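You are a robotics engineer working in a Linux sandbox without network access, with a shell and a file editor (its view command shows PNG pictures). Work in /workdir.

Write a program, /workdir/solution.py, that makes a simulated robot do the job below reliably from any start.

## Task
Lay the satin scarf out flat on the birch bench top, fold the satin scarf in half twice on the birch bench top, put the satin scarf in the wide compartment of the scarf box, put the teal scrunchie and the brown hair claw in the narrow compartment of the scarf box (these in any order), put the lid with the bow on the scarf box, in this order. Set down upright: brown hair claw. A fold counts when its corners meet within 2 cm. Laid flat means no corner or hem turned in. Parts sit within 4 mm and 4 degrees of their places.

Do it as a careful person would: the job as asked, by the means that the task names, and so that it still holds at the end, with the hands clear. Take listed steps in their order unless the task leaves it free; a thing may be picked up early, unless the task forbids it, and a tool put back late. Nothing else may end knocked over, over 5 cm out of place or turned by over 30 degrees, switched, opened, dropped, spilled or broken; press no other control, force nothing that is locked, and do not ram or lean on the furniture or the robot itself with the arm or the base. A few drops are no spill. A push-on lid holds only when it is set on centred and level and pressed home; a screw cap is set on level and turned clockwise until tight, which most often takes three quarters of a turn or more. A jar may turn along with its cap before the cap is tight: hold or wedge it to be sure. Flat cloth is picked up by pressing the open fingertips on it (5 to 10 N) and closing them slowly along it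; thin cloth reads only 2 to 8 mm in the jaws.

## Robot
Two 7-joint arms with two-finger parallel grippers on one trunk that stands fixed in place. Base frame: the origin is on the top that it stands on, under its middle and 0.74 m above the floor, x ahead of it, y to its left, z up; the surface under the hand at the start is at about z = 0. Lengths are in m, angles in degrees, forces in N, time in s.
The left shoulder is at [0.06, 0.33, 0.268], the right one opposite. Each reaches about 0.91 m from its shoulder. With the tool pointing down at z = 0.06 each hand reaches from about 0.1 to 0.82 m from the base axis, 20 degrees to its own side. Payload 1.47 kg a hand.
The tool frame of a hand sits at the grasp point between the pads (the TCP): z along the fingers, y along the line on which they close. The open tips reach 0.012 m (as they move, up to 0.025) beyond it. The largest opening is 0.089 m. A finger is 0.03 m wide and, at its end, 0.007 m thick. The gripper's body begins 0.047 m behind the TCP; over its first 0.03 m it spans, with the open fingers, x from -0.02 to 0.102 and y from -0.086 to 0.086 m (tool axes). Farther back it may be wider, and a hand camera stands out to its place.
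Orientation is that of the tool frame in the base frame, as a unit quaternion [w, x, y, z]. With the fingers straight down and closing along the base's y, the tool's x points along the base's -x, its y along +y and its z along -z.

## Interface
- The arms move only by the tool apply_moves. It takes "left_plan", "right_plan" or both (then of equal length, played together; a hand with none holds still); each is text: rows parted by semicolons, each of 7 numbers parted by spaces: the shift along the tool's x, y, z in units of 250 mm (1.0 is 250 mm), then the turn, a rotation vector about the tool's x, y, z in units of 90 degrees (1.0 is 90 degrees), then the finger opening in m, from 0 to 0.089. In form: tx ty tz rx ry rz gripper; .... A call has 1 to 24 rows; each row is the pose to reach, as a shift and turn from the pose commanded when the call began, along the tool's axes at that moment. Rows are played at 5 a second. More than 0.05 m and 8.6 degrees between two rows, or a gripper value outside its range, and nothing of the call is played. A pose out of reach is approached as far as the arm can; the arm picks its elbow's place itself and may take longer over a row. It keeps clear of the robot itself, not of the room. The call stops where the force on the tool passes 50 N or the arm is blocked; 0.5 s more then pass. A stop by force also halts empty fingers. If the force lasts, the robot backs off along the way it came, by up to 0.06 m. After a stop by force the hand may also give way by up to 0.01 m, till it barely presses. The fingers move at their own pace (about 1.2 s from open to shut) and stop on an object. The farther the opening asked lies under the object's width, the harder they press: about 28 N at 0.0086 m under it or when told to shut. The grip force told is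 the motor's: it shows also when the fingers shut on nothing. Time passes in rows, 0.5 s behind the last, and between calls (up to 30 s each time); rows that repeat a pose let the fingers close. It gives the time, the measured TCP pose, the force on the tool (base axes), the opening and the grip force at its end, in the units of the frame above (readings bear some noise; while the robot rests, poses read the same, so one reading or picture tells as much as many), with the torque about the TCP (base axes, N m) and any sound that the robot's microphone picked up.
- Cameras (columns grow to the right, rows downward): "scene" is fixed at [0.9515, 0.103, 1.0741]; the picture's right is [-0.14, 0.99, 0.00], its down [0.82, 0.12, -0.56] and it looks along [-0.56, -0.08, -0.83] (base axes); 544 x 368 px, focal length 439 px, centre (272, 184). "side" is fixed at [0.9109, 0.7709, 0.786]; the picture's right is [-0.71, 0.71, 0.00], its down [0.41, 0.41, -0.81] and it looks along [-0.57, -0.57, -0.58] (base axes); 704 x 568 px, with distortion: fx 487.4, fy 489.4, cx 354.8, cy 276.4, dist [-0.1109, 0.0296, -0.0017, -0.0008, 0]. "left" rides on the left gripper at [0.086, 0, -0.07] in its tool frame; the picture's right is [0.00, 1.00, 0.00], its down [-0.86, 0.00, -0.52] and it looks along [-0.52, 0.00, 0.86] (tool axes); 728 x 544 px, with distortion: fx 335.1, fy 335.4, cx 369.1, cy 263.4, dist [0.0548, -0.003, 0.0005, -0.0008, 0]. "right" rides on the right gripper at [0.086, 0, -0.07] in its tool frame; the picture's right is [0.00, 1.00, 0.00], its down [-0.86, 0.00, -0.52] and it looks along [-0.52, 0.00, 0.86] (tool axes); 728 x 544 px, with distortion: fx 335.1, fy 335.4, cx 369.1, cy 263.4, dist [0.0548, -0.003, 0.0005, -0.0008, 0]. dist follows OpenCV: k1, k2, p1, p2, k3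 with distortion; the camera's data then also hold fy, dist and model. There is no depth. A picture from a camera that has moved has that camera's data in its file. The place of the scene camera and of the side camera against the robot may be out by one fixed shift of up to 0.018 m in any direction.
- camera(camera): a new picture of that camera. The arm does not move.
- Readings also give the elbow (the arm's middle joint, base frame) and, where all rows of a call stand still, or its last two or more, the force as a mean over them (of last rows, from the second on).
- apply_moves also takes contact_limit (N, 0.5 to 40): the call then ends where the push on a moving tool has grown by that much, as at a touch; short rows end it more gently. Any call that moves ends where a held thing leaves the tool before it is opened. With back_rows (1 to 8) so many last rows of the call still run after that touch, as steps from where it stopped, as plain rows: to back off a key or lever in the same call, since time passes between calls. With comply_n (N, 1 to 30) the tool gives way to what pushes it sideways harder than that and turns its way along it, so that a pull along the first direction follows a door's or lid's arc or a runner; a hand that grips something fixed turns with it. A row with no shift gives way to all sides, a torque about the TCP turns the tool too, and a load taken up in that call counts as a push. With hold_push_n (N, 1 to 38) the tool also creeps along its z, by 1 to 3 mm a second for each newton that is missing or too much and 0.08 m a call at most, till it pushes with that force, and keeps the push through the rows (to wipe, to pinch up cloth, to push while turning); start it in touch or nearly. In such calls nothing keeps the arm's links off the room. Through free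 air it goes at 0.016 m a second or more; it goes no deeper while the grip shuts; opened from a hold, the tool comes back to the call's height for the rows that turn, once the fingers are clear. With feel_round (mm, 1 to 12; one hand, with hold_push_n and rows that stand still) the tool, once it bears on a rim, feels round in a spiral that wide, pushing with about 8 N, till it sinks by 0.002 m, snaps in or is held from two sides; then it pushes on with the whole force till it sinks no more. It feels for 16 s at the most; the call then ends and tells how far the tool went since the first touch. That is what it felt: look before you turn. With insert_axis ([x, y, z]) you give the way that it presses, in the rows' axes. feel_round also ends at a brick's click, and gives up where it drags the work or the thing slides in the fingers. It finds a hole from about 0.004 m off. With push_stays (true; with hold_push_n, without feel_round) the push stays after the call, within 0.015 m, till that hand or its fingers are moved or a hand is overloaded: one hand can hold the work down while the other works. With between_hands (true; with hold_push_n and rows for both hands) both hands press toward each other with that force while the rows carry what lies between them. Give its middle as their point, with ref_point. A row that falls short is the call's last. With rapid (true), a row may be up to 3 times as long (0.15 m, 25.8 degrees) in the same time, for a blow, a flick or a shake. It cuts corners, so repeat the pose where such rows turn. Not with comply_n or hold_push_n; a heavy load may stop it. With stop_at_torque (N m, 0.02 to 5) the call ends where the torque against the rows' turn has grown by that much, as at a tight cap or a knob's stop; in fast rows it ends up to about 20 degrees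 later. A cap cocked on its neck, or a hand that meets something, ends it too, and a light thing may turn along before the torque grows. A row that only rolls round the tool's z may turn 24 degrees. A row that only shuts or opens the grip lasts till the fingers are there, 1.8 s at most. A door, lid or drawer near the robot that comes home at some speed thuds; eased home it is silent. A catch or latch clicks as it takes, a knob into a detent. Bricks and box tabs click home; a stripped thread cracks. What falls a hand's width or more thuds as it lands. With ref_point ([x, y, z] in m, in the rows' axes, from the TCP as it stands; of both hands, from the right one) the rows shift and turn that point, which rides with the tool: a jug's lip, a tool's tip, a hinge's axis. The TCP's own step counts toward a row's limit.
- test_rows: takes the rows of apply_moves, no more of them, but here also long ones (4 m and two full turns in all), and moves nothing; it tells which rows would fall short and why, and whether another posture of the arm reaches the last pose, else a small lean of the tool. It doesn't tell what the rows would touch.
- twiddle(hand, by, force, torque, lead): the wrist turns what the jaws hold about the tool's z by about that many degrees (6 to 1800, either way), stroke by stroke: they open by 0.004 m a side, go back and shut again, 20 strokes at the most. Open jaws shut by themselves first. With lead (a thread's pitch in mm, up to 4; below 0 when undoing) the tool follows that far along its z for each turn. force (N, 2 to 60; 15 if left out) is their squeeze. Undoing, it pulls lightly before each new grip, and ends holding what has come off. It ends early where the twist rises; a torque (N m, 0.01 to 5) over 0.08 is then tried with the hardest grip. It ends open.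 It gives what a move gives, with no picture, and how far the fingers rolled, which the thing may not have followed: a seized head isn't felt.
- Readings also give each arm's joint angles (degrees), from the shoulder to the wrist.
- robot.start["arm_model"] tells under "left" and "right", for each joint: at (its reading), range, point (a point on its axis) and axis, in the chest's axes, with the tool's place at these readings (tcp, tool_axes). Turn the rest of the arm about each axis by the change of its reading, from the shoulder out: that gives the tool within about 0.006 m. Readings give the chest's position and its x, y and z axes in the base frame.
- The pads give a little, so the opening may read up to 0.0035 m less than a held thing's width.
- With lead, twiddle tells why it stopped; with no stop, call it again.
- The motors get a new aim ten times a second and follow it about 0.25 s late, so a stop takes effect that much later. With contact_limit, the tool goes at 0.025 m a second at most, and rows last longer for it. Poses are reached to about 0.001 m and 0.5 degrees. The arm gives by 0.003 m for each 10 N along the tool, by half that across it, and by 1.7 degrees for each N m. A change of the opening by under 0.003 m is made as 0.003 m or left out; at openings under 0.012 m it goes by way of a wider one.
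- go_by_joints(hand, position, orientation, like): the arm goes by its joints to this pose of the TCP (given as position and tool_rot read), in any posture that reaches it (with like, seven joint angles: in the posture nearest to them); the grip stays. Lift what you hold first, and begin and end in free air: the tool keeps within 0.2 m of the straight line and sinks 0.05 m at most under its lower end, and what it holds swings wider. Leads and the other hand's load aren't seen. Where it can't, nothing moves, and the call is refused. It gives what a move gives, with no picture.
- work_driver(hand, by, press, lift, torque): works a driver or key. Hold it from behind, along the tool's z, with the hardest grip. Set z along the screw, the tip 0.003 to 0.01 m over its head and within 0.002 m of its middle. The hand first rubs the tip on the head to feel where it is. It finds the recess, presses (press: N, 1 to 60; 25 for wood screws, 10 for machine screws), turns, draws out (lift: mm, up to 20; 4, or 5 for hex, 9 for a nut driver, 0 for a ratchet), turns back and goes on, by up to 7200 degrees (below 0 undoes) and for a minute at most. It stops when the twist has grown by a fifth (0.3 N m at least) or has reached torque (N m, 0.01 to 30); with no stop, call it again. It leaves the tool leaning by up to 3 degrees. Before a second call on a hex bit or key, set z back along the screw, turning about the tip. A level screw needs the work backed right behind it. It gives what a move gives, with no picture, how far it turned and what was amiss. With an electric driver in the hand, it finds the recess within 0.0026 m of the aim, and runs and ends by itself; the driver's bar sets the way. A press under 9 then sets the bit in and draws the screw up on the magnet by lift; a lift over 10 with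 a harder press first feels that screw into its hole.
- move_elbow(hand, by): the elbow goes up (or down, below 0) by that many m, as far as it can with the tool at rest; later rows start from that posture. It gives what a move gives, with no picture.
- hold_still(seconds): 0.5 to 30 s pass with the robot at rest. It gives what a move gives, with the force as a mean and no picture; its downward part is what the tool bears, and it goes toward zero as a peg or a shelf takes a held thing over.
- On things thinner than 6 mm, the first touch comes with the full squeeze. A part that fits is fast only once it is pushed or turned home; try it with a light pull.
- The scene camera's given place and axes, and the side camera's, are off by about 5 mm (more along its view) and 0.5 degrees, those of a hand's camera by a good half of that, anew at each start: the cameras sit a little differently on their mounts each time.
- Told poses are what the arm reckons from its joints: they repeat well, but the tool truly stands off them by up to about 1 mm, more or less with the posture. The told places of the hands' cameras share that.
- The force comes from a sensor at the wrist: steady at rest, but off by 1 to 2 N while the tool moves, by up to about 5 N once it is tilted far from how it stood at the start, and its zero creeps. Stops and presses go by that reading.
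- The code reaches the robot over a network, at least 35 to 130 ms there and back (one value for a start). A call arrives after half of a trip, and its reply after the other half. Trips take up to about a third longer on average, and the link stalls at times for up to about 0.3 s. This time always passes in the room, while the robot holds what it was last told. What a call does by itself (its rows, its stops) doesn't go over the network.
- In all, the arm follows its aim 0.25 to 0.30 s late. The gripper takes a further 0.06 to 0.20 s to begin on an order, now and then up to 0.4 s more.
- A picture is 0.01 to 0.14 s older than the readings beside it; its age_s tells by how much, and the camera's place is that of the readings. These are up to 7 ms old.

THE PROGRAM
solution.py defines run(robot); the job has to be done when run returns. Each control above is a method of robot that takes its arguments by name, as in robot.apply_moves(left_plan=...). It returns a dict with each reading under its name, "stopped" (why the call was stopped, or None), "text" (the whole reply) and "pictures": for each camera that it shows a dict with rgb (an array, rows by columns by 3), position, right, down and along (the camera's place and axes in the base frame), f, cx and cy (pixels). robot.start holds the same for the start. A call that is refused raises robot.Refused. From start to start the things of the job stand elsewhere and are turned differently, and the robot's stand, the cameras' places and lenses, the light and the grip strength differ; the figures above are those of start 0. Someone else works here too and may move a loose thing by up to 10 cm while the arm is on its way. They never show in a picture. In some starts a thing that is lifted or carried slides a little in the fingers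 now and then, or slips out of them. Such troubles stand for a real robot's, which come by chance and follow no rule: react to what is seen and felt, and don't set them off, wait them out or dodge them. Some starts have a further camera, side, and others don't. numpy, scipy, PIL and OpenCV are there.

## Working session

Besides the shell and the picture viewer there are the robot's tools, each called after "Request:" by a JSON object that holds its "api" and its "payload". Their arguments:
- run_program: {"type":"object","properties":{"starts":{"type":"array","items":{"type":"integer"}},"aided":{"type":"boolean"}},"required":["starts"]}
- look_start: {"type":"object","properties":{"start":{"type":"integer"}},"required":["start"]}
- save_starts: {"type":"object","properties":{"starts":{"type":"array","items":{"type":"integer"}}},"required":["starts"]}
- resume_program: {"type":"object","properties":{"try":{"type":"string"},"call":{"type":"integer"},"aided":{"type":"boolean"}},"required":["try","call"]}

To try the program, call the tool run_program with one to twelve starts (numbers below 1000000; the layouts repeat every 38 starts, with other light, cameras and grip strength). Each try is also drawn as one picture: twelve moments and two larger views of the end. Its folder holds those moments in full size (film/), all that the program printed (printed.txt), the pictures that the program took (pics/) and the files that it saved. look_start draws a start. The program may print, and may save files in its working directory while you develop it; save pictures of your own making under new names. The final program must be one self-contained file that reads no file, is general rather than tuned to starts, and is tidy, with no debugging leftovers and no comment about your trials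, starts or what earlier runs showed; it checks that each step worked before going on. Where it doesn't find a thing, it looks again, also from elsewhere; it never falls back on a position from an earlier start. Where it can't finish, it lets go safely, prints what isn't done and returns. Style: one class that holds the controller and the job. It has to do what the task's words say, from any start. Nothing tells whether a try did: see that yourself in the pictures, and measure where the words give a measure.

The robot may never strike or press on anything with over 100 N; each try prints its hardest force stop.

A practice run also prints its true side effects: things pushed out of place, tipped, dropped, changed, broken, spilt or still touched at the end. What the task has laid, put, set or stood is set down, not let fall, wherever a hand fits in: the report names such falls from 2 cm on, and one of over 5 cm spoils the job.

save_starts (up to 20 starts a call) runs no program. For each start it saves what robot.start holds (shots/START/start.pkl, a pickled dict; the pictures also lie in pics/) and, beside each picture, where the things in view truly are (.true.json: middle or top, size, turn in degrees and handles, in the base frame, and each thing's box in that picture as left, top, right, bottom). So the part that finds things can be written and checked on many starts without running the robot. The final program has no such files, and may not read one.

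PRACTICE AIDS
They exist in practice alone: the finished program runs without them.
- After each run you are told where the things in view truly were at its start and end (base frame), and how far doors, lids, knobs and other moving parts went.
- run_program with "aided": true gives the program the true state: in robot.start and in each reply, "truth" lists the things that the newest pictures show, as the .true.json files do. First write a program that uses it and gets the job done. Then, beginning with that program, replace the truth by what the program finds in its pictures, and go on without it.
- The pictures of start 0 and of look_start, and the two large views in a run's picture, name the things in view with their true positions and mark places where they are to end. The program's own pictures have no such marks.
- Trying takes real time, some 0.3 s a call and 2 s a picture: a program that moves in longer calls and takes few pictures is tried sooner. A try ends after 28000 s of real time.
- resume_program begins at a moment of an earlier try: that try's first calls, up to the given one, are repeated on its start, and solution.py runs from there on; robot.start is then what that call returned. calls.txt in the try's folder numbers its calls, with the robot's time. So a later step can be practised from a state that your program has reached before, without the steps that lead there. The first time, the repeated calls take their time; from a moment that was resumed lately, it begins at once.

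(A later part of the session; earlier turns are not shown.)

```bash
cd /workdir/dev/src; cat a_head.py b_arm.py
```

```text
"""Spread a scarf, fold it twice, box it with a scrunchie and a hair claw, and put the lid on.

A hand pose is six numbers: the place of the shut fingertips, the heading of the tool's x axis (the side of
its camera) in degrees, and the level vector, in degrees, by which the wrist leans from over the tips.
"""
import itertools
from collections import namedtuple

import cv2
import numpy as np
from scipy import ndimage
from scipy.optimize import least_squares
from scipy.spatial.transform import Rotation

HANDS = ("left", "right")
SIDE = {"left": 1, "right": -1}
OTHER = {"left": "right", "right": "left"}

# The robot
OPEN = 0.088
TIP = 0.026
TIP_HALF_WIDTH = 0.012
CAMERA = np.array([0.086, 0.0, -0.07 - TIP])
UPPER_ARM, FOREARM, FOREARM_KINK, WRIST_OFFSET, WRIST_TO_TIP = 0.2977, 0.3512, 12.75, 0.076, 0.273
HAND_BALLS = np.array([
    [0, 0, -0.025, 0.022], [0, 0.04, -0.09, 0.028], [0, -0.04, -0.09, 0.028], [0, 0.02, -0.14, 0.04],
    [0, -0.02, -0.14, 0.04], [0, 0, -0.2, 0.052], [0, 0, -0.27, 0.052], [0.086, 0, -0.105, 0.026],
    [0.055, 0, -0.14, 0.02]])
GIVE = 0.0003
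CLEAR_HEIGHT = 0.085
MAX_STRAIN = 6.0

# The things
SCARF = 0.35
BITE = 0.036
GRIP_DEPTH = 0.036
PINCH_PUSH = 7
BOX = (0.290, 0.216, 0.042)
LID = (0.299, 0.225, 0.016)

# How hanging cloth is laid: where the grips end, the way they go, by how much the cloth is turned on the way,
# how far it hangs, how high it is carried and how high the surface lies.
Lay = namedtuple("Lay", "end ahead turn hang top floor lean", defaults=[0.0, 0.0])


class Unfinished(Exception):
    """A step of the job could not be done."""


def unit(v):
    v = np.asarray(v, float)
    return v / np.maximum(np.linalg.norm(v, axis=-1, keepdims=True), 1e-9)


def length(v):
    return np.linalg.norm(v, axis=-1)


def dot(a, b):
    return np.sum(a * b, axis=-1)


def cross(a, b):
    return a[..., 0] * b[..., 1] - a[..., 1] * b[..., 0]


def heading(v):
    v = np.asarray(v)
    return np.degrees(np.arctan2(v[..., 1], v[..., 0]))


def way(angle):
    return np.stack([np.cos(np.radians(angle)), np.sin(np.radians(angle))], axis=-1)


def leftward(v):
    return np.stack([-v[..., 1], v[..., 0]], axis=-1)


def wrap(angle, period=360):
    return (angle + period / 2) % period - period / 2


def over(value, limit):
    return np.maximum(value - limit, 0)


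def pose(xy, z, yaw, lean=(0, 0)):
    return np.array([xy[0], xy[1], z, yaw, lean[0], lean[1]], float)


def shifted(hand_pose, xy=(0, 0), z=0.0):
    return hand_pose + pose(xy, z, 0)


class ScarfJob:
    """The controller of both arms, and the job."""

    def __init__(self, robot):
        self.robot = robot
        self.state = robot.start
        chest = np.array(self.state["chest position"])
        self.shoulder = {h: chest + self.state["arm_model"][h]["point"][0] for h in HANDS}
        self.aim = {h: self.measured(h) for h in HANDS}
        self.opening = {h: OPEN for h in HANDS}
        self.mount = {name: np.zeros(6) for name in HANDS + ("scene",)}
        self.chance = np.random.default_rng(0)

    # ---- The arms' geometry

    @staticmethod
    def rotation(poses):
        poses = np.asarray(poses)
        zero = np.zeros(poses.shape[:-1])
        lean = Rotation.from_rotvec(np.stack([-poses[..., 5], poses[..., 4], zero], axis=-1), degrees=True)
        return lean * Rotation.from_euler("ZX", np.stack([poses[..., 3], zero + 180], axis=-1), degrees=True)

    def bearing(self, hand, place):
        return heading(np.asarray(place)[..., :2] - self.shoulder[hand][:2])

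    def measured(self, hand):
        w, x, y, z = self.state[hand + "_tool_rot"]
        turn = Rotation.from_quat([x, y, z, w])
        along = turn.apply([0, 0, 1])
        tip = self.state[hand + "_position"] + TIP * along
        lean = -unit(along[:2]) * heading([-along[2], length(along[:2])])
        yaw = heading((Rotation.from_rotvec([lean[1], -lean[0], 0], degrees=True) * turn).apply([1, 0, 0]))
        near = self.bearing(hand, tip) + SIDE[hand] * self.state[hand + "_joint angles"][6]
        return pose(tip, tip[2], near + wrap(yaw - near), lean)

    def arm_shape(self, hand, poses):
        """Balls that enclose hand and forearm, and how awkward each pose is for the arm with its elbow up."""
        axes = self.rotation(poses).as_matrix()
        along, shoulder = axes[:, :, 2], self.shoulder[hand]
        flange = poses[:, :3] - WRIST_TO_TIP * along
        outward = unit((flange - shoulder) * [1, 1, 0])
        forearm = outward
        for _ in range(3):
            offset = forearm + 0.5 * outward
            offset = unit(offset - dot(offset, along)[:, None] * along)
            wrist = flange - WRIST_OFFSET * offset
            reach, line = length(wrist - shoulder), unit(wrist - shoulder)
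            upward = unit([0, 0, 1] - line[:, 2:] * line)
            rise = np.arccos(np.clip((reach**2 + FOREARM**2 - UPPER_ARM**2) / (2 * reach * FOREARM), -1, 1))[:, None]
            elbow = wrist - FOREARM * (line * np.cos(rise) - upward * np.sin(rise))
            rise = rise + np.radians(FOREARM_KINK)
            forearm = line * np.cos(rise) - upward * np.sin(rise)
        bend = np.degrees(np.arctan2(dot(forearm, offset), dot(forearm, along)))
        roll = np.abs(poses[:, 3] - heading(outward))
        centres = np.concatenate([poses[:, None, :3] + np.einsum("nij,kj->nki", axes, HAND_BALLS[:, :3]),
                                  np.linspace(wrist, elbow, 5, axis=1)[:, :4]], axis=1)
        radii = np.r_[HAND_BALLS[:, 3], [0.058] * 4]
        to_trunk = (length(centres[..., :2]) - radii).min(axis=1)
        to_bases = np.min([(length(centres[:, :-4, :2] - base[:2]) - radii[:-4]).min(axis=1)
                           for base in self.shoulder.values()], axis=0)
        strain = (20 * over(reach, 0.59) + 600 * over(reach, 0.632) + 10 * over(0.23, reach) + 300 * over(0.17, reach)
                  + 0.05 * over(20, bend) + 0.3 * over(5, bend) + 0.02 * over(roll, 100) + 0.4 * over(roll, 155)
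                  + 20 * over(dot(shoulder - elbow, outward), 0.07)
                  + 300 * over(0.075, to_trunk) + 300 * over(0.09, to_bases))
        return centres, radii, strain

    def easy_lean(self, hand, place, z):
        """The lean that brings a far place within reach, or keeps the wrist clear of the robot at a near one."""
        outward = place - self.shoulder[hand][:2]
        far = np.sqrt(0.59**2 - np.minimum(z, 0.5) ** 2) + WRIST_OFFSET
        lean = 200 * over(0.26, length(outward)) - np.minimum(200 * over(length(outward), far), 55)
        return unit(outward) * lean[..., None] + unit(place) * 200 * over(0.2, length(place))[..., None]

    def along_jaws(self, hand, towards):
        """The level direction of the line of the jaws, in the sense nearer to the given one."""
        line = leftward(way(self.aim[hand][3]))
        return line if line @ towards > 0 else -line

    def strain(self, paths):
        """How awkward paths of equal length, by hand, are at their worst, nearness of the arms included."""
        shapes = [self.arm_shape(hand, np.atleast_2d(path)) for hand, path in paths.items()]
        total = sum(shape[2].max() for shape in shapes)
        return total + self.crowding(*shapes) if len(shapes) == 2 else total

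    @staticmethod
    def crowding(one, other):
        gap = (length(one[0][:, :, None] - other[0][:, None]) - one[1][:, None] - other[1]).min()
        return 30 * over(0.03, gap) + 600 * over(0.012, gap)

    def easiest(self, choices):
        """From lists of (cost, path) by hand, the paths that go best together, and their strain.

        The jaws are the same after half a turn, so each path is also tried that way round.
        """
        short_lists = []
        for hand, options in choices.items():
            rated = []
            for cost, path in options:
                path = np.atleast_2d(path)
                roll = np.mean(path[:, 3] - self.bearing(hand, path))
                for wanted in (wrap(roll), wrap(roll + 180)):
                    turned = path + pose((0, 0), 0, wanted - roll)
                    shape = self.arm_shape(hand, turned)
                    detour = 0.001 * abs(turned[0, 3] - self.aim[hand][3])
                    rated.append((cost + detour + shape[2].max(), turned, shape))
            short_lists.append(sorted(rated, key=lambda entry: entry[0])[:12])
        best = (np.inf, None)
        for group in itertools.product(*short_lists):
            cost = sum(entry[0] for entry in group)
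            if len(group) == 2 and cost < best[0]:
                cost += self.crowding(group[0][2], group[1][2])
            if cost < best[0]:
                best = (cost, {hand: entry[1] for hand, entry in zip(choices, group)})
        return best

    # ---- Moving

    def force(self, hand):
        return np.array(self.state.get(hand + "_mean force", self.state[hand + "_wrist_force"]))

    def gap(self, hand):
        return self.state[hand + "_finger_gap"]

    def rows_text(self, hand, poses, openings):
        start = self.rotation(self.aim[hand])
        turns = self.rotation(poses)
        shifts = poses[:, :3] - turns.apply([0, 0, TIP]) - self.aim[hand][:3] + start.apply([0, 0, TIP])
        rows = np.c_[start.inv().apply(shifts) / 0.25, (start.inv() * turns).as_rotvec(degrees=True) / 90, openings]
        return "; ".join(" ".join(f"{value:.5f}" for value in row) for row in rows)

    def play(self, rows, openings=None, **options):
        """Play rows of poses, by hand. True if the hands got to the end of them."""
        count = len(next(iter(rows.values())))
        rows = {hand: np.array(poses) for hand, poses in rows.items()}
        openings = {hand: np.broadcast_to((openings or {}).get(hand, self.opening[hand]), count) for hand in rows}
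        for part in np.array_split(np.arange(count), -(-count // 24)):
            plans = {hand + "_plan": self.rows_text(hand, rows[hand][part], openings[hand][part]) for hand in rows}
            self.state = self.robot.apply_moves(**plans, **options)
            arrived = not self.state["stopped"]
            for hand in rows:
                wanted, now = rows[hand][part[-1]], self.measured(hand)
                miss = length(now[:3] - wanted[:3]) + 0.002 * length(now[3:] - wanted[3:])
                miss -= 0.0006 * length(self.force(hand))
                self.opening[hand] = openings[hand][part[-1]]
                self.aim[hand] = now if self.state["stopped"] or "hold_push_n" in options or miss > 0.003 else wanted
                arrived = arrived and (miss < 0.012 or "hold_push_n" in options)
            if not arrived:
                return False
        return True

    def move(self, paths, step=0.035, openings=None, rest=0, **options):
        """Go in straight lines through poses, by hand, in steps of a row."""
        keys = {hand: np.vstack([self.aim[hand], path]) for hand, path in paths.items()}
        legs = np.array([np.diff(path, axis=0) for path in keys.values()])
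        counts = np.maximum(length(legs[..., :3]) / step, (np.abs(legs[..., 3]) + length(legs[..., 4:])) / 8.4)
        counts = np.maximum(np.ceil(counts.max(axis=0)), 1).astype(int)
        rows = {hand: np.vstack([np.linspace(a, b, n + 1)[1:] for a, b, n in zip(path, path[1:], counts)]
                                + [path[-1]] * rest) for hand, path in keys.items()}
        return self.play(rows, openings, **options)

    def set_jaws(self, hands, opening):
        for _ in range(3):
            if self.play({hand: [self.aim[hand]] for hand in hands}, {hand: opening for hand in hands}):
                break

    def rest_pose(self, hand):
        return pose(self.shoulder[hand][:2] + 0.38 * way(25 * SIDE[hand]), 0.17, 0)

    def route(self, hand, goal):
        """Long rows to a pose: up clear of the things, then round the shoulder."""
        start = self.aim[hand]
        raised = shifted(start, z=over(CLEAR_HEIGHT, start[2]))
        count = max(length(goal[:3] - raised[:3]) / 0.075, (abs(goal[3] - start[3]) + length(goal[4:] - start[4:])) / 22)
        rows = np.linspace(raised, goal, int(count) + 2)
        ends = rows[[0, -1], :2] - self.shoulder[hand][:2]
        rows[:, :2] = self.shoulder[hand][:2] + (np.linspace(*length(ends), len(rows))[:, None]
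                                                 * way(np.linspace(*heading(ends), len(rows))))
        rows[1:-1, 0] = np.maximum(rows[1:-1, 0], np.sqrt(over(0.22**2, rows[1:-1, 1] ** 2)))
        return rows if raised[2] > start[2] + 0.01 else rows[1:]

    def travel(self, goals, opening=OPEN):
        """Bring empty hands to poses through the air; a hand without a goal gets out of the way."""
        resting = {hand: self.rest_pose(hand) for hand in HANDS}
        openings = {hand: opening for hand in goals}
        goals = {**resting, **goals}
        for _ in range(4):
            routes = {hand: self.route(hand, goals[hand]) for hand in HANDS}
            if self.play_apart(routes, openings):
                return
            self.play_apart({hand: self.route(hand, resting[hand]) for hand in HANDS}, None, anyhow=True)
        raise Unfinished("the arms cannot get to where they are needed")

    def play_apart(self, routes, openings, anyhow=False):
        """Play both routes together or, where the arms would meet, one after the other."""
        timings = []
        for waits in ({}, {"left": len(routes["right"])}, {"right": len(routes["left"])}):
            count = max(waits.get(hand, 0) + len(routes[hand]) for hand in HANDS)
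            rows = {hand: np.vstack([self.aim[hand]] * waits.get(hand, 0) + [routes[hand]]
                                    + [routes[hand][-1]] * count)[:count] for hand in HANDS}
            crowding = self.crowding(*[self.arm_shape(hand, rows[hand]) for hand in HANDS])
            timings.append((crowding + bool(waits), rows))
        crowding, rows = min(timings, key=lambda timing: timing[0])
        return (anyhow or crowding < MAX_STRAIN + 1) and self.play(rows, openings, rapid=True)
```

```bash
cd /workdir/dev/src; cat c_see.py e_scarf.py
```

```text
    # ---- Seeing

    def picture(self, camera):
        return dict(self.robot.camera(camera=camera)["pictures"][camera], camera=camera)

    def lens(self, picture, mount=None):
        """The camera's place and axes, corrected for how it sits on its mount, and its matrix and distortion."""
        mount = self.mount[picture["camera"]] if mount is None else mount
        axes = np.column_stack([picture["right"], picture["down"], picture["along"]])
        matrix = np.array([[picture["f"], 0, picture["cx"]], [0, picture.get("fy", picture["f"]), picture["cy"]],
                           [0, 0, 1]])
        return (picture["position"] + axes @ mount[:3], axes @ cv2.Rodrigues(mount[3:])[0], matrix,
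                np.array(picture.get("dist", np.zeros(5)), float))

    def rays(self, picture, pixels):
        """The directions of pixels in the camera's axes."""
        flat = cv2.undistortPoints(np.array(pixels, float).reshape(-1, 1, 2), *self.lens(picture)[2:])[:, 0]
        return np.c_[flat, np.ones(len(flat))]

    def on_level(self, picture, pixels, z=0.0):
        place, axes = self.lens(picture)[:2]
        rays = self.rays(picture, pixels) @ axes.T
        return place[:2] + rays[:, :2] * (z - place[2]) / np.minimum(rays[:, 2:], -0.02)

    def to_pixels(self, picture, places, z=0.0):
        place, axes, matrix, (k1, k2, p1, p2, k3) = self.lens(picture)
        seen = (np.asarray(places) - place[:2]) @ axes[:2] + np.multiply.outer(z - place[2], axes[2])
        x, y = np.moveaxis(seen[..., :2] / np.maximum(seen[..., 2:], 1e-3), -1, 0)
        square = np.minimum(x * x + y * y, 3)
        gain = 1 + square * (k1 + square * (k2 + square * k3)) + np.clip(2 * p1 * y + 2 * p2 * x, -0.1, 0.1)
        return np.stack([x * gain + p2 * square, y * gain + p1 * square], axis=-1) * matrix.diagonal()[:2] + matrix[:2, 2]

    @staticmethod
    def channels(picture, blur=0.7):
        return cv2.GaussianBlur(picture["rgb"].astype(np.float32), (0, 0), blur).transpose(2, 0, 1)

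    def teal(self, picture):
        red, green, blue = self.channels(picture)
        return (np.minimum(green, blue) - red > 0.2 * (green + 15)) & (blue < 1.5 * green)

    @staticmethod
    def blobs(mask):
        found = cv2.findContours(mask.astype(np.uint8), cv2.RETR_EXTERNAL, cv2.CHAIN_APPROX_NONE)[0]
        return [contour[:, 0] for contour in found if len(contour) > 8]

    @staticmethod
    def area(outline):
        return cv2.contourArea(outline.astype(np.float32))

    def view_pose(self, hand, place, height, yaws=range(-180, 180, 15), lean=20):
        """The easiest pose, and its strain, that shows a place from above in the part of the picture free of fingers."""
        yaws = np.array(yaws, float)
        poses = np.c_[np.zeros((len(yaws), 3)), yaws, -lean * way(yaws)]
        poses[:, :3] = np.r_[place, height] - self.rotation(poses).apply(CAMERA)
        poses[:, 3] = self.bearing(hand, poses) + wrap(yaws - self.bearing(hand, poses))
        strain = self.arm_shape(hand, poses)[2] + 0.002 * np.abs(poses[:, 3] - self.aim[hand][3])
        return strain.min(), poses[strain.argmin()]

    def look_down(self, place, height, hands=HANDS):
        views = {hand: self.view_pose(hand, place, height) for hand in hands}
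        hand = min(views, key=lambda name: views[name][0])
        self.travel({hand: views[hand][1]})
        return self.picture(hand)

    # ---- The scarf as it lies

    def scarf_in(self, picture):
        """The outline of the largest teal patch, anticlockwise in steps of 2 mm, and whether all of it is in view."""
        patches = [(self.on_level(picture, blob, 0.001), blob) for blob in self.blobs(self.teal(picture))]
        patches = [patch for patch in patches if length(patch[0].mean(axis=0) - (0.35, 0)) < 0.5]
        outline, blob = max(patches, key=lambda patch: self.area(patch[0]), default=(None, None))
        if outline is None or self.area(outline) < 0.008:
            return None, False
        if cv2.contourArea(outline.astype(np.float32), oriented=True) < 0:
            outline = outline[::-1]
        outline = ndimage.gaussian_filter1d(outline, 1.0, axis=0, mode="wrap")
        outline = np.vstack([outline, outline[0]])
        run = np.r_[0, np.cumsum(length(np.diff(outline, axis=0)))]
        outline = np.column_stack([np.interp(np.arange(0, run[-1], 0.002), run, axis) for axis in outline.T])
        return outline, self.in_clear_view(picture, blob).all()

    @staticmethod
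    def in_clear_view(picture, pixels):
        """Which pixels lie inside the picture and, for a hand's camera, off its open fingers."""
        rows, columns = picture["rgb"].shape[:2]
        x, y = pixels[..., 0], pixels[..., 1]
        inside = (x > 1) & (x < columns - 2) & (y > 1) & (y < rows - 2)
        if picture["camera"] not in HANDS:
            return inside
        aside, below = np.abs(x - picture["cx"]) / picture["f"], (y - picture["cy"]) / picture["f"]
        return inside & (below < 0.72) & ((below < 0.14) | (aside < 0.3) | (aside > 0.42 + 1.1 * below))

    def look_at_scarf(self):
        for _ in range(4):
            picture = self.look_down(self.scarf_place, 0.59)
            outline, whole = self.scarf_in(picture)
            if outline is None:
                self.travel({})
                picture = self.picture("scene")
                outline = self.scarf_in(picture)[0]
            if outline is not None:
                self.scarf_place = np.array(cv2.minEnclosingCircle(outline.astype(np.float32))[0])
            if whole:
                break
        if outline is None:
            raise Unfinished("the scarf is nowhere to be seen")
        return outline, picture

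    def tips_of(self, outline, picture):
        """The outline's points as (doubt, index, place, way inward); a bare corner of one layer has little doubt."""
        def angles(span):
            ahead, behind = np.roll(outline, -span, axis=0) - outline, np.roll(outline, span, axis=0) - outline
            return np.degrees(np.arctan2(cross(ahead, behind), dot(ahead, behind))) % 360

        close, middle, wide = angles(4), angles(9), angles(20)
        shade = np.log(self.channels(picture, 0.8)[1] + 10)
        creases = np.hypot(*np.gradient(shade))
        tips = []
        for index in np.flatnonzero((close == ndimage.minimum_filter1d(close, 11, mode="wrap")) & (middle < 150)):
            around = np.roll(outline, -index, axis=0) - outline[index]
            ahead, behind = unit(around[15]), unit(around[-15])
            inward = way(heading(ahead) + (heading(behind) - heading(ahead)) % 360 / 2)
            crooked = np.abs(cross(ahead, around[:22])).max() + np.abs(cross(behind, around[-21:])).max()
            fan = outline[index] + np.arange(0.012, 0.05, 0.002)[:, None, None] * way(
                heading(inward) + np.linspace(-0.3, 0.3, 15) * min(wide[index], 120))
            x, y = self.to_pixels(picture, fan.reshape(-1, 2)).T
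            creased = np.percentile(ndimage.map_coordinates(creases, [y, x], order=1), 97)
            doubt = (over(abs(middle[index] - 92), 6) / 20 + over(abs(wide[index] - 88), 8) / 25
                     + over(close[index], 108) / 15 + over(crooked, 0.005) / 0.01 + over(creased, 0.04) / 0.06)
            tips.append((doubt, index, outline[index] - 0.002 * inward, inward))
        return sorted(tips, key=lambda tip: tip[0])

    @staticmethod
    def corners_of(outline):
        """The four corners of a roughly oblong outline, anticlockwise."""
        turn = cv2.minAreaRect(outline.astype(np.float32))[2]
        return np.array([outline[np.argmax(outline @ out)] + 0.002 * out for out in way(turn + np.arange(45, 360, 90))])

    def lies_flat(self, outline):
        corners = self.corners_of(outline)
        sides = length(corners - np.roll(corners, 1, axis=0))
        diagonals = length(corners[:2] - corners[2:])
        return (self.area(outline) > 0.962 * SCARF**2 and sides.min() > SCARF - 0.019
                and diagonals.min() > SCARF * 2**0.5 - 0.026)
```

```bash
cd /workdir/dev/src; cat f_cloth.py; cat ../wrap.py 2>/dev/null || cat wrap.py
```

```text
    # ---- Handling cloth. A grip is a place and the way along the jaws that points into the cloth.

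    @staticmethod
    def pinch_poses(place, inward, lean_cost=0.06):
        """Poses, with their costs, that pinch at a place; the hand may lean about the line of its jaws."""
        ridge = leftward(inward)
        return [(lean_cost * abs(lean), pose(place - np.sign(lean) * 0.6 * TIP_HALF_WIDTH * ridge,
                                             TIP_HALF_WIDTH * np.sin(np.radians(abs(lean))), heading(ridge), lean * ridge))
                for lean in (0, 9, -9, 18, -18)]

    def press_down(self, poses, push):
        """Set the fingertips on a surface with a given force. False if the surface is not where it should be."""
        self.move({hand: shifted(poses[hand], z=0.015) for hand in poses})
        unloaded = {hand: self.force(hand)[2] for hand in poses}
        self.move({hand: shifted(poses[hand], z=-GIVE * push) for hand in poses}, step=0.005, contact_limit=push + 4)
        for _ in range(4):
            missing = {hand: push + unloaded[hand] - self.force(hand)[2] for hand in poses}
            if max(map(abs, missing.values())) < 2:
                break
            self.move({hand: shifted(self.aim[hand], z=-GIVE * missing[hand]) for hand in poses})
        return max(missing.values()) < push - 1

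    def pinch(self, poses, bite, tries=1, floor=0.0, sweep=np.zeros(2), push=PINCH_PUSH):
        """Pinch up cloth at the given poses; gives the hands that hold some.

        With a sweep, one finger stays put and pins the cloth while the other goes that way and ploughs it up.
        """
        starts = {hand: shifted(poses[hand], -sweep * bite / 2, floor) for hand in poses}
        self.travel({hand: shifted(starts[hand], z=CLEAR_HEIGHT) for hand in poses}, bite)
        empty = list(poses)
        for attempt in range(tries):
            if attempt:
                bite += 0.016
                self.set_jaws(empty, bite)
            self.press_down({hand: starts[hand] for hand in empty}, push)
            openings = np.r_[np.arange(bite - 0.004, 0.01, -0.004), 0, 0]
            rows = {hand: [shifted(self.aim[hand], sweep * (bite - opening) / 2, 0.01 * (bite - opening))
                           + pose((0, 0), 0, 0.6 * (-1) ** row * (opening > 0))
                           for row, opening in enumerate(openings)] for hand in empty}
            if not self.play(rows, {hand: openings for hand in empty}):
                self.set_jaws(empty, 0.0)
            self.move({hand: shifted(self.aim[hand], z=0.014) for hand in empty}, step=0.007)
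            empty = [hand for hand in poses if not self.holding([hand])]
            if not empty:
                break
        return self.holding(poses)

    def holding(self, hands):
        return [hand for hand in hands if 0.0009 < self.gap(hand) < 0.02]

    def let_go(self, outward, opening):
        """Open the jaws low over the cloth, giving the bite back outward, and rise."""
        steps = ((0.15, 0), (0.35, 0), (0.5, 0), (0.6, 0.005), (0.6, 0.02), (0.6, 0.05), (0.6, CLEAR_HEIGHT))
        rows = {hand: [shifted(self.aim[hand], share * out * opening, z) for share, z in steps]
                for hand, out in outward.items()}
        if not self.play(rows, {hand: opening for hand in outward}):
            self.set_jaws(outward, opening)

    def carry_path(self, hand, grip, middle, lay, stretch=1.0):
        """From a grip, up till the cloth hangs free, round to the start of the lay, and down so that it trails out."""
        slope = np.array([[-lay.hang - 0.06, lay.hang + 0.02], [0.015 - lay.hang, lay.hang - 0.03],
                          [-lay.hang / 2, lay.hang / 2 - 0.008], [-0.028, 0.025], [0, 0.007]])
        lifted = np.linspace(middle, self.scarf_place, 3)
        middles = np.vstack([lifted[1:], np.linspace(lifted[-1], lay.end + slope[0, 0] * lay.ahead, 5)[1:],
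                             lay.end + slope[:, :1] * lay.ahead])
        heights = np.r_[lay.top / 2, [lay.top] * 5, slope[:, 1] + lay.floor]
        turns = lay.turn * np.r_[0, np.linspace(0, 1, 5), [1] * 5]
        aside = stretch * length(grip[:2] - middle)
        outward = way(heading(grip[:2] - middle) + turns)
        places = middles + aside * outward
        leans = self.easy_lean(hand, places, heights) + outward * (aside > 0.02) * 300 * over(0.09, aside)
        leans[-2:] += lay.lean * lay.ahead
        return np.vstack([grip, np.c_[places, heights, grip[3] + turns, leans]])

    def plan_carry(self, grips, lays):
        """The cost, the grip poses by hand and the lay that are easiest, from a list of (cost, lay)."""
        middle = np.mean([grip[0] for grip in grips.values()], axis=0)
        best = (np.inf, None, None)
        for cost, lay in sorted(lays, key=lambda entry: entry[0]):
            if cost < best[0]:
                strain, paths = self.easiest({hand: [(extra, self.carry_path(hand, grip, middle, lay))
                                                     for extra, grip in self.pinch_poses(*grips[hand])] for hand in grips})
                if cost + strain < best[0]:
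                    best = (cost + strain, {hand: path[0] for hand, path in paths.items()}, lay)
        return best

    def carry(self, poses, lay, stretch=0.98, taut=False, opening=BITE):
        """Carry the pinched cloth, lay it down and let go. False if a hand lost it or fell short on the way."""
        middle = np.mean([grip[:2] for grip in poses.values()], axis=0)

        def follow(first, last, **options):
            paths = {hand: self.carry_path(hand, poses[hand], middle, lay, stretch)[first:last] for hand in poses}
            return self.holding(poses) == list(poses) and self.move(paths, **options)

        going = True
        if taut:
            going = follow(1, 3, step=0.04, rest=2)
            if going:
                stretch = self.pull_taut() / length(poses["left"][:2] - poses["right"][:2])
        if going and follow(3 if taut else 1, 7, step=0.04) and follow(7, None) and self.holding(poses) == list(poses):
            self.let_go({hand: self.along_jaws(hand, lay.ahead) for hand in poses}, opening)
            self.scarf_place = lay.end - lay.ahead * (lay.hang / 2 - 0.015)
            return True
        self.put_cloth_down()
        return False

    def pull_taut(self):
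        """Part the hands till the hem between them is straight; gives a width at which it is just slack."""
        def between():
            return self.aim["left"][:2] - self.aim["right"][:2]

        def tension():
            return (self.force("right") - self.force("left"))[:2] @ unit(between()) / 2

        for _ in range(2):
            room = SCARF - 0.06 - length(between())
            if tension() > 0.8 or room < 0.003 or len(self.holding(HANDS)) < 2:
                break
            self.move({hand: shifted(self.aim[hand], SIDE[hand] * unit(between()) * room / 2) for hand in HANDS},
                      step=0.003, contact_limit=1.5)
        return length(between()) - (0.004 + 0.0008 * tension()) * (tension() > 0.8)

    def diagonal_lays(self, inward):
        """The lays that trail the scarf from one corner across the work area."""
        lays = []
        for ahead in way(self.work_turn + np.arange(45, 360, 90)):
            turn = wrap(heading(-ahead) - heading(inward))
            lay = Lay(self.work_place + 0.2 * ahead, ahead, np.clip(turn, -90, 90), 0.36, 0.46)
            lays.append((0.004 * abs(turn), lay))
        return lays

    def put_cloth_down(self):
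        """Lay down whatever cloth is still held, in the work area if the arms get there."""
        hands = self.holding(HANDS)
        if len(hands) == 1 and self.aim[hands[0]][2] > 0.03:
            hand, other = hands[0], OTHER[hands[0]]
            away = unit(self.aim[other][:2] - self.aim[hand][:2])
            self.move({other: shifted(self.aim[other], 0.05 * away)}, openings={other: OPEN})
            self.play({other: self.route(other, self.rest_pose(other))}, rapid=True)
            self.scarf_place = self.aim[hand][:2]
            paths = [self.carry_path(hand, self.aim[hand], self.scarf_place, lay._replace(turn=0))[3:]
                     for _, lay in self.diagonal_lays(away)]
            self.move({hand: min(paths, key=lambda path: self.strain({hand: path}))})
        if hands and self.aim[hands[0]][2] > 0.03:
            shift = self.work_place - np.mean([self.aim[hand][:2] for hand in hands], axis=0)
            self.move({hand: shifted(self.aim[hand], shift, 0.02 - self.aim[hand][2]) for hand in hands})
        self.set_jaws(HANDS, 0.05)
        self.scarf_place = self.work_place

    # ---- Laying the scarf flat

    @staticmethod
    def pairs_of(tips, outline):
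        """Pairs of tips, in anticlockwise order, with the doubt that they are the two ends of one hem."""
        pairs = []
        for one, other in itertools.permutations(tips, 2):
            apart = length(one[2] - other[2])
            arc = np.roll(outline, -one[1], axis=0)[:(other[1] - one[1]) % len(outline)]
            if 0.13 < apart < SCARF + 0.02 and len(arc) < len(outline) / 2:
                bulge = over(cross(arc - one[2], unit(other[2] - one[2])), 0.008).mean()
                doubts = np.minimum(sorted([one[0], other[0]]), 2.5)
                pairs.append((doubts @ (1, 0.6) + 9 * over(SCARF - 0.015, apart) + bulge / 0.02, one, other))
        return sorted(pairs, key=lambda pair: pair[0])

    def plan_spread(self, tips):
        """Plan to hang the scarf from one tip, or two in anticlockwise order, and lay it out with the same face up."""
        grips = [(place + GRIP_DEPTH * inward, inward) for _, _, place, inward in tips]
        if len(tips) == 1:
            lays = self.diagonal_lays(grips[0][1])
        else:
            lays = []
            for ahead in way(self.work_turn + np.arange(0, 360, 90)):
                turn = wrap(heading(-ahead) - heading(leftward(grips[1][0] - grips[0][0])))
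                lays.append((0.003 * abs(turn), Lay(self.work_place + 0.148 * ahead, ahead, turn, 0.325, 0.42)))
        return min((self.plan_carry(dict(zip(hands, grips)), lays) for hands in (HANDS, HANDS[::-1])),
                   key=lambda plan: plan[0])

    def spread_once(self, outline, picture, unrest):
        tips = [tip for tip in self.tips_of(outline, picture) if self.room_to_pinch(tip[2], tip[3])][:9]
        choices = self.pairs_of(tips, outline)[:7] + [(6 + tip[0], tip) for tip in tips[:4]]
        choices = [(doubt + unrest * self.chance.random(), chosen) for doubt, *chosen in choices]
        best = (np.inf,)
        for doubt, chosen in sorted(choices, key=lambda choice: choice[0]):
            if doubt < best[0]:
                strain, poses, lay = self.plan_spread(chosen)
                if strain < MAX_STRAIN and doubt + strain / 4 < best[0]:
                    best = (doubt + strain / 4, chosen, poses, lay)
        if len(best) > 1:
            self.spread(*best[1:])

    def spread(self, tips, poses, lay):
        slack = len(tips) == 2 and length(tips[0][2] - tips[1][2]) < SCARF - 0.015
        if self.pinch(poses, BITE + 0.006 * slack, 2) == list(poses):
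            self.carry(poses, lay, taut=slack)
        else:
            self.set_jaws(poses, BITE)

    def lay_flat(self):
        for attempt in itertools.count():
            outline, picture = self.look_at_scarf()
            if self.lies_flat(outline):
                return outline
            if attempt == 10:
                raise Unfinished("the scarf does not lie flat")
            self.spread_once(outline, picture, 0.4 * over(attempt, 2))


import os,re,time,pickle,traceback,builtins
_log=open('log.txt','w',buffering=1)
def log(*a):
    builtins.print(*[np.round(x,3).tolist() if isinstance(x,(np.ndarray,float)) else x for x in a],file=_log)
class Spy:
    def __init__(s,robot):
        s.r=robot;s.start=dict(robot.start);s.Refused=robot.Refused;s.n=0;s.T={};s.t0=time.time();s.note(s.start)
        if 'left_position' not in s.start: s.start.update(robot.hold_still(seconds=.5))
        s.start.setdefault('arm_model',{'left':{'point':[[.06,.33,0]]},'right':{'point':[[.06,-.33,0]]}})
        s.t=s.start['time_s']
    def note(s,r):
        for t in r.get('truth',[]): s.T[t['name']]=t
    def camera(s,camera):
        r=s.r.camera(camera=camera);s.n+=1;s.note(r);p=dict(r['pictures'][camera],camera=camera,truth=dict(s.T))
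        cv2.imwrite('p%03d_%s.png'%(s.n,camera),p.pop('rgb')[...,::-1]);pickle.dump(p,open('p%03d_%s.pkl'%(s.n,camera),'wb'))
        t=s.T.get('satin scarf',{})
        log('  pic',s.n,camera,t.get('own_corners'),t.get('lies_open'),t.get('top_z'));return r
    def __getattr__(s,name):
        def call(**k):
            w=time.time();r=getattr(s.r,name)(**k);s.n+=1
            if 'time_s' in r:
                hs=[h for h in HANDS if h+'_plan' in k] or HANDS
                log('    #%d %s rows %d %s t=%.0f dt=%.1f w=%.0f'%(s.n,name[:5],k.get(hs[0]+'_plan','').count(';')+1,{a:b for a,b in k.items() if 'plan' not in a} or '',r['time_s'],r['time_s']-s.t,time.time()-w),
                    *['|%s %s F%s gap %s/%s J%s'%(h[0],np.round(r[h+'_position'],3).tolist(),r[h+'_wrist_force'],r[h+'_finger_gap'],r[h+'_finger_force'],np.int32(r[h+'_joint angles']).tolist()) for h in hs])
                s.t=r['time_s']
                x=[l for l in r['text'].split('\n') if not re.match(r'(left_|right_|chest|time_s|left joints|right joints)',l)]
                if x: log('   !',s.n,' / '.join(x)[:260])
            return r
        return call
def traced(cls,names):
    for n in names:
        def mk(f,n):
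            def g(self,*a,**k):
                log('>',n,'#%d'%self.robot.n);r=f(self,*a,**k)
                if r is not None and len(repr(r))<200: log('<',n,r)
                return r
            return g
        if hasattr(cls,n): setattr(cls,n,mk(getattr(cls,n),n))
def run(robot):
    start=int(re.findall(r'start(\d+)',os.getcwd())[0]);spy=Spy(robot)
    try: main(spy,start)
    except Exception: log('CRASH',traceback.format_exc());builtins.print('crash')
    log('END t=%.0f wall=%.0f'%(spy.t,time.time()-spy.t0))
```

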